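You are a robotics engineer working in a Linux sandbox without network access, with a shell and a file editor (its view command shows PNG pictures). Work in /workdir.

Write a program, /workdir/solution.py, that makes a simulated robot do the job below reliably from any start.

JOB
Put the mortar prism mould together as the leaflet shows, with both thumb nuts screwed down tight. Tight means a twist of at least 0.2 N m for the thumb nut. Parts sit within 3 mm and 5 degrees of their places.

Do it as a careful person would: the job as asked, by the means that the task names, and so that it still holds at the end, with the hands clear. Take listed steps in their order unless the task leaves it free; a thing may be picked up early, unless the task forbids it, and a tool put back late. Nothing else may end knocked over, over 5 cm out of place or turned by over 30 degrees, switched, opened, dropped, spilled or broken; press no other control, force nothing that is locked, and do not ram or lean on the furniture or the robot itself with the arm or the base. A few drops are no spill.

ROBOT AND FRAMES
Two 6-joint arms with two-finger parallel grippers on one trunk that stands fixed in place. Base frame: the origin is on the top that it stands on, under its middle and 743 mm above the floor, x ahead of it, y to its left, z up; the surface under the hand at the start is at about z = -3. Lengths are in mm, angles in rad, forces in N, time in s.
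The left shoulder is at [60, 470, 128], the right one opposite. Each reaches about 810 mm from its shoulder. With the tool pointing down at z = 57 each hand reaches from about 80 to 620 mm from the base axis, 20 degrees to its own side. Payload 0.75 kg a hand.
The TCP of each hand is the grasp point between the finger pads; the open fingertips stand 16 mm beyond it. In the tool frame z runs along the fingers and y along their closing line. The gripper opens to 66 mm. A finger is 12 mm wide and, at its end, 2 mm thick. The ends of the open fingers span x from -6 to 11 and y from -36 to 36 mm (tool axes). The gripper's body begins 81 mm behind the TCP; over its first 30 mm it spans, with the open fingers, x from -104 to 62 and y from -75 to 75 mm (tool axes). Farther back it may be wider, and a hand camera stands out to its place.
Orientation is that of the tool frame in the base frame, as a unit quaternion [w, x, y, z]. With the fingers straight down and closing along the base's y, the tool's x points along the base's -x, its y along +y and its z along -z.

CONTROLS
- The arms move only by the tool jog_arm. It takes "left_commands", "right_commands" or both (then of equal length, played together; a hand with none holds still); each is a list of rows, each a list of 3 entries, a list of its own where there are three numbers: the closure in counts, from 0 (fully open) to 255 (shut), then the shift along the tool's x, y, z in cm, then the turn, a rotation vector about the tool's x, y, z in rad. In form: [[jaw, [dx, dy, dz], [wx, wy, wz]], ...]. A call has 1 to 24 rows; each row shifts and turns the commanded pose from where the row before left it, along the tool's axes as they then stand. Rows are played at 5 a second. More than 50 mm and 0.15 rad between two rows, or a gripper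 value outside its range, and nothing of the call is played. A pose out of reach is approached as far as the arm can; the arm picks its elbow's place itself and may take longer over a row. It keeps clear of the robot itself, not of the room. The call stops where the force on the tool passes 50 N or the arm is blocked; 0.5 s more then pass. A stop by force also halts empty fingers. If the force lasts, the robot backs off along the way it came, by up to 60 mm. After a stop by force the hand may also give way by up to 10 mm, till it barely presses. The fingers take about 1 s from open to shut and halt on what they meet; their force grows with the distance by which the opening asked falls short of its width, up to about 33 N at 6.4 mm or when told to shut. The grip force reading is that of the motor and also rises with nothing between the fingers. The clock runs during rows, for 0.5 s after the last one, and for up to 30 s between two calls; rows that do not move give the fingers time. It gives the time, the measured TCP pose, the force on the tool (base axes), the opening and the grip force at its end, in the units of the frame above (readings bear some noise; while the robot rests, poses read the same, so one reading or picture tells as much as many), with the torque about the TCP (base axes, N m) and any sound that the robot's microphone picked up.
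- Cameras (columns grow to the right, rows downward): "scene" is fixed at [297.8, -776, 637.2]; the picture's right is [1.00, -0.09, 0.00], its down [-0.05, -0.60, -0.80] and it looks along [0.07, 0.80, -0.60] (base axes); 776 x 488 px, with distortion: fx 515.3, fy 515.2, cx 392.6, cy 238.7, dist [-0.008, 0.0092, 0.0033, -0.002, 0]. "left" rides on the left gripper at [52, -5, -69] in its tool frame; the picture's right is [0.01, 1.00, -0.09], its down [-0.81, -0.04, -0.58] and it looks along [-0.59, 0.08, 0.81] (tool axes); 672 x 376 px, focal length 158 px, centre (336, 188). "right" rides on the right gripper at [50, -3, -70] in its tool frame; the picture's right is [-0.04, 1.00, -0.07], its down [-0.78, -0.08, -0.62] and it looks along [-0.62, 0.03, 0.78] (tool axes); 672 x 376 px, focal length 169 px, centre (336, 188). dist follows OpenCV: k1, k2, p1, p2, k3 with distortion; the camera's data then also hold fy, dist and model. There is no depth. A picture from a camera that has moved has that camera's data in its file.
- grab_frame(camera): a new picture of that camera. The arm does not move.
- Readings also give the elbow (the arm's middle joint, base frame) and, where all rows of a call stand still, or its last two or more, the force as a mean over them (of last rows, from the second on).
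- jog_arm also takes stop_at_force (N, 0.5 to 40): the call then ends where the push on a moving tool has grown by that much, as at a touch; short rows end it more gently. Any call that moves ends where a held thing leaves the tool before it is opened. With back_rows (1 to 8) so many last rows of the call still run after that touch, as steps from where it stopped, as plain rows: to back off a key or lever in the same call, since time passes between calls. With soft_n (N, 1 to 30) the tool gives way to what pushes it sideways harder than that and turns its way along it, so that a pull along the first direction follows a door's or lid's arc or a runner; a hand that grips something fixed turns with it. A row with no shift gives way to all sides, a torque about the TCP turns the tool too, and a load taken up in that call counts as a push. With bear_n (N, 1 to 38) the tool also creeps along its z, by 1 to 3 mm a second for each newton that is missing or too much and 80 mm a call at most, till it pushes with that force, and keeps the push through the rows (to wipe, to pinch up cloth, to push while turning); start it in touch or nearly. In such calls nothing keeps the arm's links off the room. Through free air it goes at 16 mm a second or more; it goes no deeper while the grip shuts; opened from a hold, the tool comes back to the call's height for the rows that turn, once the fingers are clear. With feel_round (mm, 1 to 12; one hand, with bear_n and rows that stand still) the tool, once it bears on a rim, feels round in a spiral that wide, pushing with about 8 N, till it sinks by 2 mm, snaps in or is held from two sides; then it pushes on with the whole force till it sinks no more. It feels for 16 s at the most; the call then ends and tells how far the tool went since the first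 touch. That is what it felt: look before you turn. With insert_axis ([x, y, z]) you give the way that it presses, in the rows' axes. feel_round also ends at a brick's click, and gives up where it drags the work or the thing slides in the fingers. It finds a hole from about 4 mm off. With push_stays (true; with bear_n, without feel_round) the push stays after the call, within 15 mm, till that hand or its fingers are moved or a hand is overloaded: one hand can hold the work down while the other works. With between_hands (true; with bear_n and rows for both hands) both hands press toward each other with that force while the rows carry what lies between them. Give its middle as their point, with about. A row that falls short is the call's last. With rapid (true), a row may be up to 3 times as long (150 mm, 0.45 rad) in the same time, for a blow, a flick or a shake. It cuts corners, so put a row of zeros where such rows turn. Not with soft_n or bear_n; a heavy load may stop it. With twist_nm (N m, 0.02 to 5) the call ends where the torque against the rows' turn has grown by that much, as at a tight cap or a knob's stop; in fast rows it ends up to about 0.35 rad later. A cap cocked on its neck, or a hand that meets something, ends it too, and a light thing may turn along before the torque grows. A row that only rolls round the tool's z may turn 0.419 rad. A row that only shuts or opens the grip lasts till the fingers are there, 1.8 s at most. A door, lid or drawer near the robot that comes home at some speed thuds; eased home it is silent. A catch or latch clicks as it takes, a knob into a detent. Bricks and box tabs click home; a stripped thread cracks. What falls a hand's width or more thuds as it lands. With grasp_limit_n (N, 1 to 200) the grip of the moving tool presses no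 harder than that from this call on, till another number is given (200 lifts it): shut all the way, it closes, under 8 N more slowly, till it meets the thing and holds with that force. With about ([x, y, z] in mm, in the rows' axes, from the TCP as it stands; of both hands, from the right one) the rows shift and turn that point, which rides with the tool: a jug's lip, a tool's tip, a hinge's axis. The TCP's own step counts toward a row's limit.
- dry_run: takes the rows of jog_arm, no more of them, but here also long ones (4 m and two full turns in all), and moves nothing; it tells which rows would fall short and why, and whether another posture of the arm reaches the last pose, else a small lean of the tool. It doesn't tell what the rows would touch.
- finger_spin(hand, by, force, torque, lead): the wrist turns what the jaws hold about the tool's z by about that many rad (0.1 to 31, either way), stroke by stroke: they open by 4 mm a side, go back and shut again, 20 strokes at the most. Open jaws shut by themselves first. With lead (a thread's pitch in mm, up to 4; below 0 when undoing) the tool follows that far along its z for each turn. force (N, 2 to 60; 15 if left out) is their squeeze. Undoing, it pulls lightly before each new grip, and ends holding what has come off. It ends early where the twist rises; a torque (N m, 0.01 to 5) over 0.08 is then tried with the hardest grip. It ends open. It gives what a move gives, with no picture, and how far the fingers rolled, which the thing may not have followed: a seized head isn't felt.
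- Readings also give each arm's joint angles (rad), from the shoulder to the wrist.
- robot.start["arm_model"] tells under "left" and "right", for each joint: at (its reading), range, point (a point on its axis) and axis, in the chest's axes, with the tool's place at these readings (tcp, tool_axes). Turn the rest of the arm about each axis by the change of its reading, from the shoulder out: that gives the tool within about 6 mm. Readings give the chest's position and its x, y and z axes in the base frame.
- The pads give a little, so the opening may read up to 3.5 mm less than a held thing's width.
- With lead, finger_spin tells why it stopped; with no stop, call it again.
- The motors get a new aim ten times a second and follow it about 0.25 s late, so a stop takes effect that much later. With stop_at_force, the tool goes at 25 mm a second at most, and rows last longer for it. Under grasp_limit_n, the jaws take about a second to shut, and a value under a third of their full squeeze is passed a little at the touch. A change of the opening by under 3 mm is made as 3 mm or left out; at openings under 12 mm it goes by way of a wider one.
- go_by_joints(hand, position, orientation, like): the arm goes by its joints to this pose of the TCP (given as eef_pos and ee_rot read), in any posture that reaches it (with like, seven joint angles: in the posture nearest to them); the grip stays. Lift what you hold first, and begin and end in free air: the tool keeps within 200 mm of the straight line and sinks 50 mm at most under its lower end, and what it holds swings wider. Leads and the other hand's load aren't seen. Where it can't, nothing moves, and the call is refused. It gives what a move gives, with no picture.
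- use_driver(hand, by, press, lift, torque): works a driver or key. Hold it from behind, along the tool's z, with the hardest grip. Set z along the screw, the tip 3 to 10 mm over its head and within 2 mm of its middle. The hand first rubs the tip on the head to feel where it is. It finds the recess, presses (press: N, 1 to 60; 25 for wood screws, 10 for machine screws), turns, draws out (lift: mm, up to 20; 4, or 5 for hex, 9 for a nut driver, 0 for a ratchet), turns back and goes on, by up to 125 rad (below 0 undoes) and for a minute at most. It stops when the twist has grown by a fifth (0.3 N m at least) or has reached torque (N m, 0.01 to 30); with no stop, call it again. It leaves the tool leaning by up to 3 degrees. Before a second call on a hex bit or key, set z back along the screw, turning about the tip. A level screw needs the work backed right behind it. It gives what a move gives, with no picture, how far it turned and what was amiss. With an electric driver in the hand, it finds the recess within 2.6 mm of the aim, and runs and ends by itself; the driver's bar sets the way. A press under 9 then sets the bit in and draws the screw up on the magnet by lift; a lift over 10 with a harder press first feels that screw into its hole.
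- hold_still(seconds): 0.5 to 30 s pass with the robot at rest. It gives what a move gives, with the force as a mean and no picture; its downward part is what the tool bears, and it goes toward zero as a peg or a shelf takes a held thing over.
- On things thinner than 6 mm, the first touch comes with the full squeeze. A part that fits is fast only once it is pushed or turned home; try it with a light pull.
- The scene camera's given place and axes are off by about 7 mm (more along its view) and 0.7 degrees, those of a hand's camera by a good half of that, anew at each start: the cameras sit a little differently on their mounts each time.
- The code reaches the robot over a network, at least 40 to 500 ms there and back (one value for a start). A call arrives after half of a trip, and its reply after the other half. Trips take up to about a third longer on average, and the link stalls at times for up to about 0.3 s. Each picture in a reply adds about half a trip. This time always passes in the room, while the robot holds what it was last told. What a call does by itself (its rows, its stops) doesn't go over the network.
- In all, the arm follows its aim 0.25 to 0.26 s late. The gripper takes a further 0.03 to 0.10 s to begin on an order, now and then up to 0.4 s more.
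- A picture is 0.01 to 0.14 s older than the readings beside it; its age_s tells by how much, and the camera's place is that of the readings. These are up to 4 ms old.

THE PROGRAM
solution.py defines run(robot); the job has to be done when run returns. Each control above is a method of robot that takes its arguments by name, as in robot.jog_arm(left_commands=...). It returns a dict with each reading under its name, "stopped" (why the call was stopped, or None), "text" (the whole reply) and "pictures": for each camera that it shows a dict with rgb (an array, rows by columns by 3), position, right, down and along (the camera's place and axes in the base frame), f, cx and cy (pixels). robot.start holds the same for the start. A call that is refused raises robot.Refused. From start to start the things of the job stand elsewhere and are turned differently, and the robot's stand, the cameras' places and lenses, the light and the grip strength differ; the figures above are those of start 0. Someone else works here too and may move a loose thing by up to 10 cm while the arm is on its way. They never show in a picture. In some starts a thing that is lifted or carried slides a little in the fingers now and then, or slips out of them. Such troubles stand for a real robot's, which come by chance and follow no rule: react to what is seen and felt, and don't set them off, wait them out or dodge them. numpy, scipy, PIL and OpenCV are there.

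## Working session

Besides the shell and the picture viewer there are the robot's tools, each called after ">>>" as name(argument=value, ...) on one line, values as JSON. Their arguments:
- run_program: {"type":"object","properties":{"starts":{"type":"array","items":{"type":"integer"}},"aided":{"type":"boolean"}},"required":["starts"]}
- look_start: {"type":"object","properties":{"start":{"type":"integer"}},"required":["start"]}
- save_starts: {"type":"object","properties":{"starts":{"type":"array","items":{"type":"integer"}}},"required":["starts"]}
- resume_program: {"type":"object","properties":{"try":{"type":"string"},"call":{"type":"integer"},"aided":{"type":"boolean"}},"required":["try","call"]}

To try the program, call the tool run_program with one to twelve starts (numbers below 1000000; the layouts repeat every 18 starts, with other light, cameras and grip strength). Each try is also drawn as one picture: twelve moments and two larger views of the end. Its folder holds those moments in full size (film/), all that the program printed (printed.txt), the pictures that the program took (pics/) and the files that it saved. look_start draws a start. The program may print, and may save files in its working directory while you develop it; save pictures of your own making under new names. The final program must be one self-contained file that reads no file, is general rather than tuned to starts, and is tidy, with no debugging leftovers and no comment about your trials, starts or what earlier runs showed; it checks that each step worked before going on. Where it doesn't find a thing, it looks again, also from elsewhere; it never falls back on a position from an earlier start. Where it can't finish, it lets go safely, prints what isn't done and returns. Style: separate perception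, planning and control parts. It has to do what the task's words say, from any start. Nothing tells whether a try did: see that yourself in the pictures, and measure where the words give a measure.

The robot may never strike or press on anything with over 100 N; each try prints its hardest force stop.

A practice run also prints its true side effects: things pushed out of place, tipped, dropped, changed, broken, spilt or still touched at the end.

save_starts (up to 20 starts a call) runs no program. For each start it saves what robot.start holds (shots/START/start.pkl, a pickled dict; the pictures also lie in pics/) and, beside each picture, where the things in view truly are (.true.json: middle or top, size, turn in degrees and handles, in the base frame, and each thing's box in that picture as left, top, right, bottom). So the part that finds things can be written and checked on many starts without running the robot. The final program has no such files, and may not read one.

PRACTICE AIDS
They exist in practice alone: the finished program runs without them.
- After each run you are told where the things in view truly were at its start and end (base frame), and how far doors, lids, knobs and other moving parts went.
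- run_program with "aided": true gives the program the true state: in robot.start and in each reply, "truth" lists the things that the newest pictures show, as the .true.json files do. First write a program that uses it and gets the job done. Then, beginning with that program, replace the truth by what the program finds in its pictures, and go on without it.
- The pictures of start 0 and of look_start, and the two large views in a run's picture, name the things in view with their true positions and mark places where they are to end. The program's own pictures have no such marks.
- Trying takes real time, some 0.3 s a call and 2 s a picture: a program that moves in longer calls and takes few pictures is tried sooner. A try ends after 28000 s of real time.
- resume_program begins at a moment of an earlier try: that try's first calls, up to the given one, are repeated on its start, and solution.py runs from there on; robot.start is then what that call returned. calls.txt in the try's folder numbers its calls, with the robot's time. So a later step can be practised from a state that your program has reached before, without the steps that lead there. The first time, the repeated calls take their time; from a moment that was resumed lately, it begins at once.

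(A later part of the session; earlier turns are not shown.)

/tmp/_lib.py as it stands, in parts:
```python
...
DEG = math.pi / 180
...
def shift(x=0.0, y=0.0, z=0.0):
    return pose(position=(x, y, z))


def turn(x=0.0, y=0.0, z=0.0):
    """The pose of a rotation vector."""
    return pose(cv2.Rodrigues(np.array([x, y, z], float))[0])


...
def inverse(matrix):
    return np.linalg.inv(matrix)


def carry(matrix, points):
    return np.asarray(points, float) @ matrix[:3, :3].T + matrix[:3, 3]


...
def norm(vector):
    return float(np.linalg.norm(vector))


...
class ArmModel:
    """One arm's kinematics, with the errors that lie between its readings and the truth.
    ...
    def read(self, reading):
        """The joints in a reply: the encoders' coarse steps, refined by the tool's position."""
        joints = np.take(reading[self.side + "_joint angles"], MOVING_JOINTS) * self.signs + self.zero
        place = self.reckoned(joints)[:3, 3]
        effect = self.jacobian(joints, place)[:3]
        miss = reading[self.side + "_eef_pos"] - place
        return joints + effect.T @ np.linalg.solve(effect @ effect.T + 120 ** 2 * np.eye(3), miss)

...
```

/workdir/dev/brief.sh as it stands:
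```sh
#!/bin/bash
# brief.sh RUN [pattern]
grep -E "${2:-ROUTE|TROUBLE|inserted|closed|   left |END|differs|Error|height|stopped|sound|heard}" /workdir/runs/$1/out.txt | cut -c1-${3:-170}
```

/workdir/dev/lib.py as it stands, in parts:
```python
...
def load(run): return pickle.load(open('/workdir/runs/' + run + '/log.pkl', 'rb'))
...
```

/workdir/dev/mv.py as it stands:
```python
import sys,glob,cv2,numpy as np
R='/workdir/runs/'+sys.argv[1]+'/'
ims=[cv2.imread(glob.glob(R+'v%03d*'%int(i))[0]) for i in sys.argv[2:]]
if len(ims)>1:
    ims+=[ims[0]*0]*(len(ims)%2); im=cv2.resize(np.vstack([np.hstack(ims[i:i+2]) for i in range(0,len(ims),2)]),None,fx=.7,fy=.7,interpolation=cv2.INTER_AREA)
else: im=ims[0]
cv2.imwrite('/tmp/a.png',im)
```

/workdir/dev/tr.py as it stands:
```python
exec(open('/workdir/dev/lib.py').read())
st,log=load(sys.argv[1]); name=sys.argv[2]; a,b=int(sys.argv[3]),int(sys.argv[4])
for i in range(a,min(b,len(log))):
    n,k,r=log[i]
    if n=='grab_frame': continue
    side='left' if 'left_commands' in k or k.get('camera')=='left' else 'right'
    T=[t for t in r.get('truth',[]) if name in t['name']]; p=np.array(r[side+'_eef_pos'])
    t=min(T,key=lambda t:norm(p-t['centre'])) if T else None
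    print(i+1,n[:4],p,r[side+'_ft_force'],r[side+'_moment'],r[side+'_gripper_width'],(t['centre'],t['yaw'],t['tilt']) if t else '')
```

```bash
cd /workdir/dev; n=$(grep -n "DELIVER divider 1229" ../runs/022_start2/out.txt | cut -d: -f1); sed -n "$n,+12p" ../runs/022_start2/out.txt | cut -c1-190; python3 tr.py 022_start2 divider 1228 1237 | cut -c1-130;  ./brief.sh 022_start7 "ROUTE|TROUBLE|inserted|   left |END|differs|Error| tip |sound|heard" 110 | sed -n '/ROUTE divider/,$p' | head -50
```

```text
DELIVER divider 1229 [('left', (0, 20), array([ 166., -114.,   -8.])), ('right', (0, 10), array([282., -42.,   6.]))]
       swung left [-1.09  0.96  0.32  0.07  1.85 -1.77] [320.5 1.1 185.5 | -67.23 166.72 0.40]
       swung left [-1.44  1.18  0.28  0.14  1.61  2.2 ] [173.6 -114.3 74.8 | 175.57 -35.16 9.43]
   #1234 jog_arm stopped in row 1 (left hand): the force on the tool passed its limit at 51 N (the readings are from after the stop); the commanded pose is now the measured one ['stops so fa
TROUBLE 1234 the left arm was stopped in row 1 (left hand): the force on the tool passed its limit at 51 N (the readings are from after the stop); the commanded pose is now the measured one
   truth differs 152 mould divider [157.0, -89.0, 17.0] 155.0 7
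   #1236 jog_arm None ['stops so far: 1, the hardest at 51 N']
   #1237 jog_arm None ['stops so far: 1, the hardest at 51 N']
       nudge [0.0 0.0 0.0 | 0.00 0.00 0.00] rise 5.0 stir 0.0 z 16.6 press -6.4 [0.  0.  0.1] [ -1.   3. -38.  -3.  17.   4.]
   #1238 jog_arm None ['stops so far: 1, the hardest at 51 N']
       nudge [-1.8 16.2 0.0 | 4.63 0.47 0.38] rise 5.0 stir 0.0 z 16.8 press -9.8 [0.  0.  0.1] [ -1.   1. -54.  -6.  32.   6.]
   #1239 jog_arm None ['stops so far: 1, the hardest at 51 N']
       nudge [-1.6 11.8 0.0 | 3.34 0.46 0.38] rise 5.0 stir 0.0 z 18.2 press -8.7 [0.  0.1 0.2] [ -2.  -1. -66.  -1.  45.   7.]
1230 jog_ [322.6  -1.  189.5] [-10.3, 20.5, -15.3] [-0.11, -0.04, -0.14] 9.5 ([322.0, 4.0, 182.0], 44.0, 3)
1231 jog_ [266.  -59.3 143.6] [-4.8, 15.7, -9.3] [0.12, -0.05, 0.14] 9.5 ([267.0, -53.0, 136.0], -65.0, 3)
1232 jog_ [ 181.9 -115.3   85.3] [0.3, 4.7, -6.1] [0.06, -0.07, 0.15] 9.5 ([185.0, -110.0, 77.0], 169.0, 9)
1233 jog_ [ 175.  -118.1   80.3] [-2.8, 14.2, -6.1] [-0.07, -0.14, 0.11] 9.5 ([178.0, -113.0, 72.0], 158.0, 9)
1234 jog_ [154.5 -95.4  25.4] [-2.0, 15.5, -3.0] [0.15, 0.14, 0.0] 9.5 ([157.0, -89.0, 18.0], 155.0, 7)
1236 jog_ [155.3 -95.4  21.6] [3.4, -24.1, 0.3] [0.12, 0.13, -0.04] 9.5 ([158.0, -89.0, 14.0], 156.0, 6)
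1237 jog_ [ 156.8 -111.7   21.5] [0.6, -1.2, -6.2] [0.18, 0.06, -0.04] 9.7 ([160.0, -106.0, 14.0], 155.0, 2)
ROUTE divider 616 [229.35 273.71  24.24] [('left', (0, 20), array([331., -57.,   9.]))]
  [065] tip [0.0 -0.0 0.0 | -0.00 -3.78 -0.18]
   not inserted 31.5
  [068] tip [0.0 0.4 0.0 | 0.01 6.91 0.58]
   not inserted 30.7
  [071] tip [-0.0 -0.0 0.0 | 0.00 -7.05 -0.27]
   not inserted 34.7
  [074] tip [-0.0 0.2 -0.0 | 0.01 -11.66 -0.42]
   not inserted 35.3
  [077] tip [0.0 -0.2 -0.0 | 0.00 6.96 0.03]
   not inserted 33.5
  [080] tip [-0.0 0.1 -0.0 | 0.00 -2.82 -0.02]
   not inserted 31.2
TROUBLE 771 the divider doesn't go into its place
   truth differs 227 mould divider [325.0, -54.0, 95.0] 142.0 3
   inserted -6.7
   left 0.64 [0.3 -0.6 0.3 | -0.02 0.01 -0.25] ([115.0, -105.0, 17.0], 66.0, 0)
ROUTE divider 812 [ 114.76 -102.05   13.65] [('right', (0, 10), array([301., -93.,   9.]))]
  [094] tip [-0.0 -0.1 -0.0 | -0.01 0.00 0.26]
  [095] tip [-0.0 -0.1 0.0 | -0.01 -0.02 0.23]
   inserted 0.6
   left 0.75 [-1.7 0.1 -4.5 | -0.04 0.44 0.18] ([300.0, -95.0, 31.0], -38.0, 0)
TROUBLE 868 the divider didn't stay where it was put
ROUTE divider 878 [301.81 -94.85  22.37] [('right', (0, 10), array([301., -94.,   9.]))]
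  [108] tip [0.0 0.0 -0.0 | 0.00 0.04 0.06]
  [109] tip [-0.0 -0.0 0.0 | -0.00 -0.55 0.01]
   inserted -11.0
   left 0.65 [-2.0 0.6 -2.7 | -0.09 1.37 0.22] ([300.0, -96.0, 31.0], -38.0, 0)
TROUBLE 956 the divider didn't stay where it was put
ROUTE divider 969 [227.89 228.85  24.36] [('left', (0, 20), array([330., -56.,   9.]))]
  [122] tip [0.0 0.0 -0.0 | 0.00 -3.60 0.06]
   not inserted 33.4
  [125] tip [0.0 0.2 -0.0 | 0.00 0.01 0.23]
  [126] tip [0.0 0.0 0.0 | -0.00 0.21 0.31]
   inserted -1.3
   left 0.56 [-0.2 -0.4 -0.6 | 0.21 0.09 -0.04] ([329.0, -58.0, 31.0], 142.0, 0)
ROUTE divider 1058 [231.73 185.33  24.33] [('left', (0, 20), array([360., -19.,   9.]))]
  [135] tip [-0.0 -0.0 -0.0 | -0.00 0.37 0.00]
  [136] tip [-0.0 0.1 0.0 | 0.01 2.41 -0.21]
   not inserted 26.0
  [139] tip [0.0 -0.1 -0.0 | -0.00 -1.85 0.03]
   not inserted 33.8
  [142] tip [-0.0 0.1 0.0 | 0.00 -9.07 0.28]
   not inserted 27.7
  [145] tip [0.0 0.4 0.0 | 0.01 11.09 0.29]
   not inserted 30.2
  [148] tip [-0.0 -0.1 -0.0 | -0.01 -6.29 0.35]
   not inserted 33.3
  [151] tip [0.0 -0.1 0.0 | -0.00 2.48 0.00]
   not inserted 32.7
```

```bash
cd /workdir/dev; cat > tr.py <<'EOF'
exec(open('/workdir/dev/lib.py').read())
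st,log=load(sys.argv[1]); name=sys.argv[2]; a,b=int(sys.argv[3]),int(sys.argv[4])
M={s:ArmModel(st,s) for s in ('left','right')}; B=None
for i in range(0,min(b,len(log))):
    n,k,r=log[i]
    B=next((t for t in r.get('truth',[]) if 'base' in t['name']),B)
    if i<a: continue
    if n=='grab_frame': print(i+1,'look'); continue
    side='left' if 'left_commands' in k else 'right'
    T=[t for t in r.get('truth',[]) if name in t['name']]; p=np.array(r[side+'_eef_pos'])
    t=min(T,key=lambda t:norm(p-t['centre'])) if T else None
    F=inverse(shift(*B['centre'][:2])@turn(z=B['yaw']*DEG)) if len(sys.argv)>5 else np.eye(4)
    print(i+1,len(k[side+'_commands']),carry(F,p),'Fz',r[side+'_ft_force'][2],'q',(M[side].read(r)[[1,2,4]]*1e3).round().astype(int),r[side+'_gripper_width'],*((carry(F,t['centre']).round().astype(int),t['yaw'],t['tilt']) if t else ''))
EOF
python3 tr.py 022_start7 divider 640 730 b | cut -c1-130
```

```text
641 look
642 1 [ -7.88 -20.12  93.2 ] Fz -1.4 q [ 855  867 1136] 9.2 [ -4 -23  74] 142.0 2
643 1 [ -7.7  -20.36  90.4 ] Fz -0.6 q [ 855  876 1124] 9.2 [ -4 -23  71] 142.0 2
644 1 [ -7.84 -20.34  90.2 ] Fz -6.4 q [ 852  883 1117] 9.2 [ -4 -23  71] 142.0 2
645 1 [ -6.24 -19.47  94.2 ] Fz -4.2 q [ 846  883 1112] 9.2 [ -1 -23  75] 142.0 2
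646 1 [ -5.65 -19.9   99.1 ] Fz -3.6 q [ 838  883 1110] 9.2 [ -1 -23  80] 142.0 3
647 look
648 1 [ -6.98 -19.16  98.1 ] Fz -2.8 q [ 836  890 1110] 9.2 [ -2 -22  79] 142.0 3
649 1 [ -7.71 -18.72  96.7 ] Fz -4.5 q [ 836  894 1109] 9.2 [ -3 -22  78] 142.0 3
650 1 [ -6.99 -19.8   95.7 ] Fz -2.4 q [ 836  898 1098] 9.2 [ -2 -23  77] 142.0 3
651 1 [ -8.51 -19.97  92.6 ] Fz -2.3 q [ 836  907 1093] 9.2 [ -4 -23  74] 142.0 3
652 1 [ -8.18 -19.59  92.5 ] Fz -3.3 q [ 836  908 1092] 9.2 [ -3 -22  74] 142.0 3
653 1 [ -8.36 -19.35  92.4 ] Fz -6.6 q [ 836  907 1094] 9.2 [ -3 -22  74] 142.0 3
654 1 [ -5.55 -19.69  96.5 ] Fz -5.3 q [ 837  895 1096] 9.2 [  0 -23  78] 142.0 3
655 1 [ -5.54 -20.19  96.4 ] Fz -3.9 q [ 837  895 1094] 9.2 [ -1 -23  78] 142.0 3
656 1 [ -6.39 -20.09  94.2 ] Fz -1.9 q [ 840  896 1096] 9.2 [ -1 -23  75] 142.0 3
657 1 [ -6.83 -19.68  91.2 ] Fz -3.9 q [ 845  895 1100] 9.2 [ -2 -23  72] 142.0 2
658 1 [ -7.35 -19.83  90.4 ] Fz -0.6 q [ 845  897 1100] 9.2 [ -3 -22  71] 142.0 2
659 1 [ -8.97 -19.06  86.5 ] Fz -0.1 q [ 846  908 1094] 9.3 [ -4 -22  68] 142.0 1
660 1 [ -7.4  -19.11  85.6 ] Fz 3.1 q [ 847  911 1084] 9.2 [ -3 -22  67] 142.0 1
661 1 [ -6.58 -19.35  82.4 ] Fz 3.4 q [ 847  923 1063] 9.2 [ -3 -22  64] 142.0 4
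662 look
663 1 [ -6.55 -18.57  81.3 ] Fz -4.5 q [ 852  916 1073] 9.2 [ -3 -22  63] 142.0 5
664 1 [ -6.31 -20.03  82.  ] Fz -7.5 q [ 852  914 1071] 9.2 [ -2 -23  64] 142.0 5
665 1 [ -5.02 -20.54  88.4 ] Fz -6.5 q [ 851  895 1089] 9.2 [ -2 -24  70] 142.0 4
666 1 [ -5.33 -19.01  88.1 ] Fz -7.2 q [ 851  895 1094] 9.2 [ -2 -22  70] 142.0 5
667 1 [ -5.66 -19.4   95.3 ] Fz -5.5 q [ 838  895 1096] 9.2 [ -1 -23  77] 142.0 4
668 1 [ -7.79 -18.78  97.8 ] Fz -8.4 q [ 833  895 1108] 9.2 [ -4 -22  79] 142.0 5
669 1 [ -5.92 -20.36 103.5 ] Fz -10.0 q [ 829  886 1108] 9.2 [ -2 -23  85] 142.0 4
670 1 [ -7.2  -20.35 103.3 ] Fz -4.0 q [ 807  930 1063] 9.2 [ -3 -24  85] 141.0 3
671 1 [ -6.35 -19.81  98.2 ] Fz -4.1 q [ 808  949 1037] 9.2 [ -2 -23  80] 142.0 2
672 1 [ -6.16 -19.41  98.5 ] Fz -4.4 q [ 803  959 1026] 9.2 [ -2 -23  80] 142.0 1
673 look
674 1 [ -5.09 -18.82  95.5 ] Fz -3.4 q [ 803  971 1006] 9.2 [  0 -23  78] 142.0 1
675 1 [ -5.42 -18.07  95.4 ] Fz -7.7 q [ 802  972 1007] 9.2 [ -1 -22  77] 142.0 1
676 1 [ -3.88 -19.4   95.9 ] Fz -2.2 q [803 972 998] 9.2 [  1 -23  78] 142.0 1
677 1 [ -3.68 -19.5   96.  ] Fz -0.5 q [803 972 997] 9.2 [  1 -23  78] 142.0 1
678 1 [ -4.8  -19.36  94.  ] Fz -0.7 q [803 977 996] 9.2 [  0 -23  76] 142.0 1
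679 1 [ -4.46 -18.33  88.  ] Fz -2.7 q [814 976 996] 9.2 [  0 -23  70] 142.0 1
680 1 [ -6.05 -19.7   85.3 ] Fz -4.9 q [818 977 998] 9.2 [ -2 -24  67] 142.0 1
681 1 [ -5.47 -19.63  84.9 ] Fz -1.1 q [819 977 995] 9.2 [ -1 -23  67] 142.0 1
682 1 [ -4.23 -19.93  83.7 ] Fz -1.4 q [822 978 987] 9.2 [  1 -24  66] 142.0 1
683 1 [ -4.75 -19.58  79.6 ] Fz 0.0 q [823 991 974] 9.2 [  0 -24  62] 142.0 1
684 look
685 1 [ -4.75 -19.58  79.5 ] Fz -5.6 q [823 991 972] 9.2 [  0 -24  62] 142.0 1
686 1 [ -4.47 -19.61  79.7 ] Fz -6.8 q [822 992 971] 9.2 [  1 -24  62] 142.0 1
687 1 [ -4.12 -20.23  79.9 ] Fz -9.7 q [823 991 969] 9.2 [  1 -24  62] 142.0 1
688 1 [ -4.36 -20.41  83.2 ] Fz -11.0 q [822 980 984] 9.2 [  0 -25  65] 142.0 1
689 1 [ -1.55 -23.03  95.8 ] Fz -10.0 q [812 961 993] 9.2 [  4 -28  78] 142.0 0
690 1 [ -3.88 -20.54 101.5 ] Fz -10.6 q [ 807  946 1030] 9.2 [  1 -24  84] 142.0 1
691 1 [ -4.64 -18.1  108.2 ] Fz -10.4 q [ 798  937 1052] 9.2 [  0 -21  91] 142.0 1
692 1 [ -4.46 -18.33 120.7 ] Fz -7.5 q [ 813  858 1140] 9.2 [ -1 -22 103] 143.0 3
693 1 [ -5.83 -19.66 107.6 ] Fz -6.4 q [ 856  815 1189] 9.2 [ -2 -23  89] 143.0 6
694 1 [ -6.17 -20.69 100.  ] Fz -6.5 q [ 873  806 1196] 9.2 [ -3 -24  82] 142.0 7
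695 1 [ -5.72 -20.46  98.7 ] Fz -5.2 q [ 876  806 1194] 9.2 [ -2 -23  80] 142.0 7
696 1 [ -5.49 -19.77  96.3 ] Fz -5.2 q [ 884  799 1201] 9.2 [ -3 -22  78] 142.0 8
697 look
698 1 [ -6.81 -20.04  95.3 ] Fz -1.3 q [ 884  801 1204] 9.2 [ -4 -22  76] 142.0 8
699 1 [-10.74 -18.42  90.6 ] Fz -2.3 q [ 884  814 1211] 9.2 [ -8 -21  72] 142.0 9
700 look
701 1 [-11.32 -17.35  91.8 ] Fz -8.8 q [ 883  809 1222] 9.2 [ -9 -20  73] 142.0 10
702 1 [ -9.54 -18.49  92.4 ] Fz -6.5 q [ 884  808 1213] 9.2 [ -7 -21  73] 142.0 9
703 1 [ -7.68 -19.58  99.3 ] Fz -10.2 q [ 883  787 1225] 9.2 [ -6 -22  80] 142.0 9
704 1 [-10.1  -18.42 103.3 ] Fz -11.0 q [ 875  788 1240] 9.2 [ -8 -21  84] 142.0 9
705 1 [ -7.54 -19.59 110.4 ] Fz -10.2 q [ 874  767 1249] 9.2 [ -4 -22  91] 142.0 8
706 1 [-10.27 -19.83 114.5 ] Fz -10.1 q [ 873  754 1275] 9.2 [ -8 -23  95] 142.0 9
707 1 [-10.07 -21.06 113.9 ] Fz -3.2 q [ 802  898 1112] 9.2 [ -6 -25  95] 140.0 4
708 1 [-13.5  -21.21 104.4 ] Fz -3.8 q [ 781  973 1040] 9.2 [-10 -25  86] 141.0 3
709 1 [ -7.93 -18.76 107.3 ] Fz -4.3 q [ 777  979 1014] 9.2 [ -3 -22  89] 141.0 1
710 1 [ -6.61 -17.85 107.9 ] Fz -3.1 q [ 777  979 1009] 9.2 [ -2 -22  90] 141.0 0
711 1 [ -6.93 -18.74 106.8 ] Fz -4.9 q [ 778  979 1009] 9.2 [ -1 -23  89] 141.0 1
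712 1 [ -6.9  -18.46 101.8 ] Fz -2.4 q [ 787  978 1009] 9.2 [ -2 -22  84] 142.0 1
713 look
714 1 [ -7.22 -18.21  99.6 ] Fz -5.5 q [ 791  978 1010] 9.2 [ -3 -22  82] 142.0 1
715 1 [ -8.92 -22.2   99.8 ] Fz -2.3 q [ 790  979 1009] 9.2 [ -4 -26  82] 142.0 1
716 1 [ -8.09 -21.8  100.2 ] Fz -1.4 q [ 790  978 1007] 9.2 [ -4 -26  82] 142.0 1
717 1 [ -8.97 -19.7   99.7 ] Fz -4.5 q [ 790  979 1016] 9.2 [ -4 -24  82] 142.0 1
718 1 [ -8.13 -19.8   99.6 ] Fz -0.1 q [ 791  979 1011] 9.2 [ -3 -24  82] 142.0 1
719 1 [ -9.47 -19.07  99.  ] Fz -1.8 q [ 791  980 1018] 9.2 [ -5 -23  81] 143.0 1
720 1 [ -9.56 -19.27  99.  ] Fz -1.7 q [ 791  980 1018] 9.2 [ -5 -23  81] 143.0 1
721 1 [ -9.11 -19.68  98.1 ] Fz -2.1 q [ 793  980 1016] 9.2 [ -4 -24  81] 142.0 1
722 1 [ -9.18 -20.25  95.7 ] Fz -3.0 q [ 797  980 1013] 9.2 [ -4 -24  78] 142.0 1
723 1 [ -9.59 -20.69  93.7 ] Fz 0.9 q [ 798  985 1007] 9.2 [ -5 -24  76] 142.0 1
724 look
725 1 [-10.08 -20.56  93.7 ] Fz -6.7 q [ 799  983 1012] 9.2 [ -5 -24  76] 142.0 1
726 1 [ -7.31 -21.83  99.1 ] Fz -6.5 q [ 799  967 1018] 9.2 [ -2 -26  81] 142.0 1
727 1 [ -8.69 -20.88  98.7 ] Fz -8.0 q [ 799  967 1026] 9.2 [ -4 -24  81] 142.0 1
728 1 [ -8.25 -20.79 100.6 ] Fz -9.6 q [ 798  962 1031] 9.2 [ -4 -24  83] 142.0 1
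729 1 [ -8.39 -21.91 108.1 ] Fz -10.4 q [ 791  950 1045] 9.2 [ -4 -26  90] 142.0 1
730 1 [ -9.05 -20.9  115.8 ] Fz -9.1 q [ 777  949 1052] 9.2 [ -5 -25  98] 142.0 0
```

```bash
cd /workdir/dev; grep -E "^  \[0(59|6[0-9]|7[0-4])\]" ../runs/022_start7/out.txt | cut -c1-120; python3 mv.py 022_start7 63 65 66 68
```

```text
  [059] pick 0.67 [0.4 0.7 0.1 | -0.00 -0.01 -0.17] [-0.3 0.0 1.2 | -0.14 0.33 -0.10]
  [060] load 0.69 [-0.0 0.2 -0.2 | 0.01 -0.00 0.26] 9.2
  [061] load 0.61 [0.0 -0.0 11.3 | 0.00 0.00 -0.04] 9.2
  [062] bearings 0.78 [-0.5 1.0 0.0 | -0.00 0.00 -0.14] [0.3 0.2 1.3 | 0.05 0.14 0.02]
  [063] load 0.58 [-0.0 0.0 -0.9 | 0.00 -0.00 0.19] 9.2
  [064] bearings 0.78 [-0.1 0.5 0.0 | -0.00 0.01 -0.04] [-0.1 0.2 1.5 | 0.16 0.20 0.06]
  [065] tip [0.0 -0.0 0.0 | -0.00 -3.78 -0.18]
  [066] load 0.50 [0.0 -0.1 -1.8 | 0.00 -0.00 -0.22] 9.2
  [067] bearings 0.78 [-0.1 0.1 0.0 | -0.00 0.00 -0.06] [-0.3 0.0 1.5 | 0.11 0.11 0.04]
  [068] tip [0.0 0.4 0.0 | 0.01 6.91 0.58]
  [069] load 0.53 [0.0 0.0 7.2 | 0.01 -0.00 -0.52] 9.2
  [070] bearings 0.74 [-0.0 0.1 0.0 | -0.00 -0.00 -0.16] [-0.1 0.1 0.8 | -0.01 -0.05 -0.02]
  [071] tip [-0.0 -0.0 0.0 | 0.00 -7.05 -0.27]
  [072] load 0.54 [0.0 -0.6 4.6 | -0.02 0.00 0.56] 9.2
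  [073] bearings 0.76 [-0.2 -0.2 0.0 | 0.00 0.00 0.25] [-0.4 -0.1 1.5 | 0.05 0.11 0.06]
  [074] tip [-0.0 0.2 -0.0 | 0.01 -11.66 -0.42]
```

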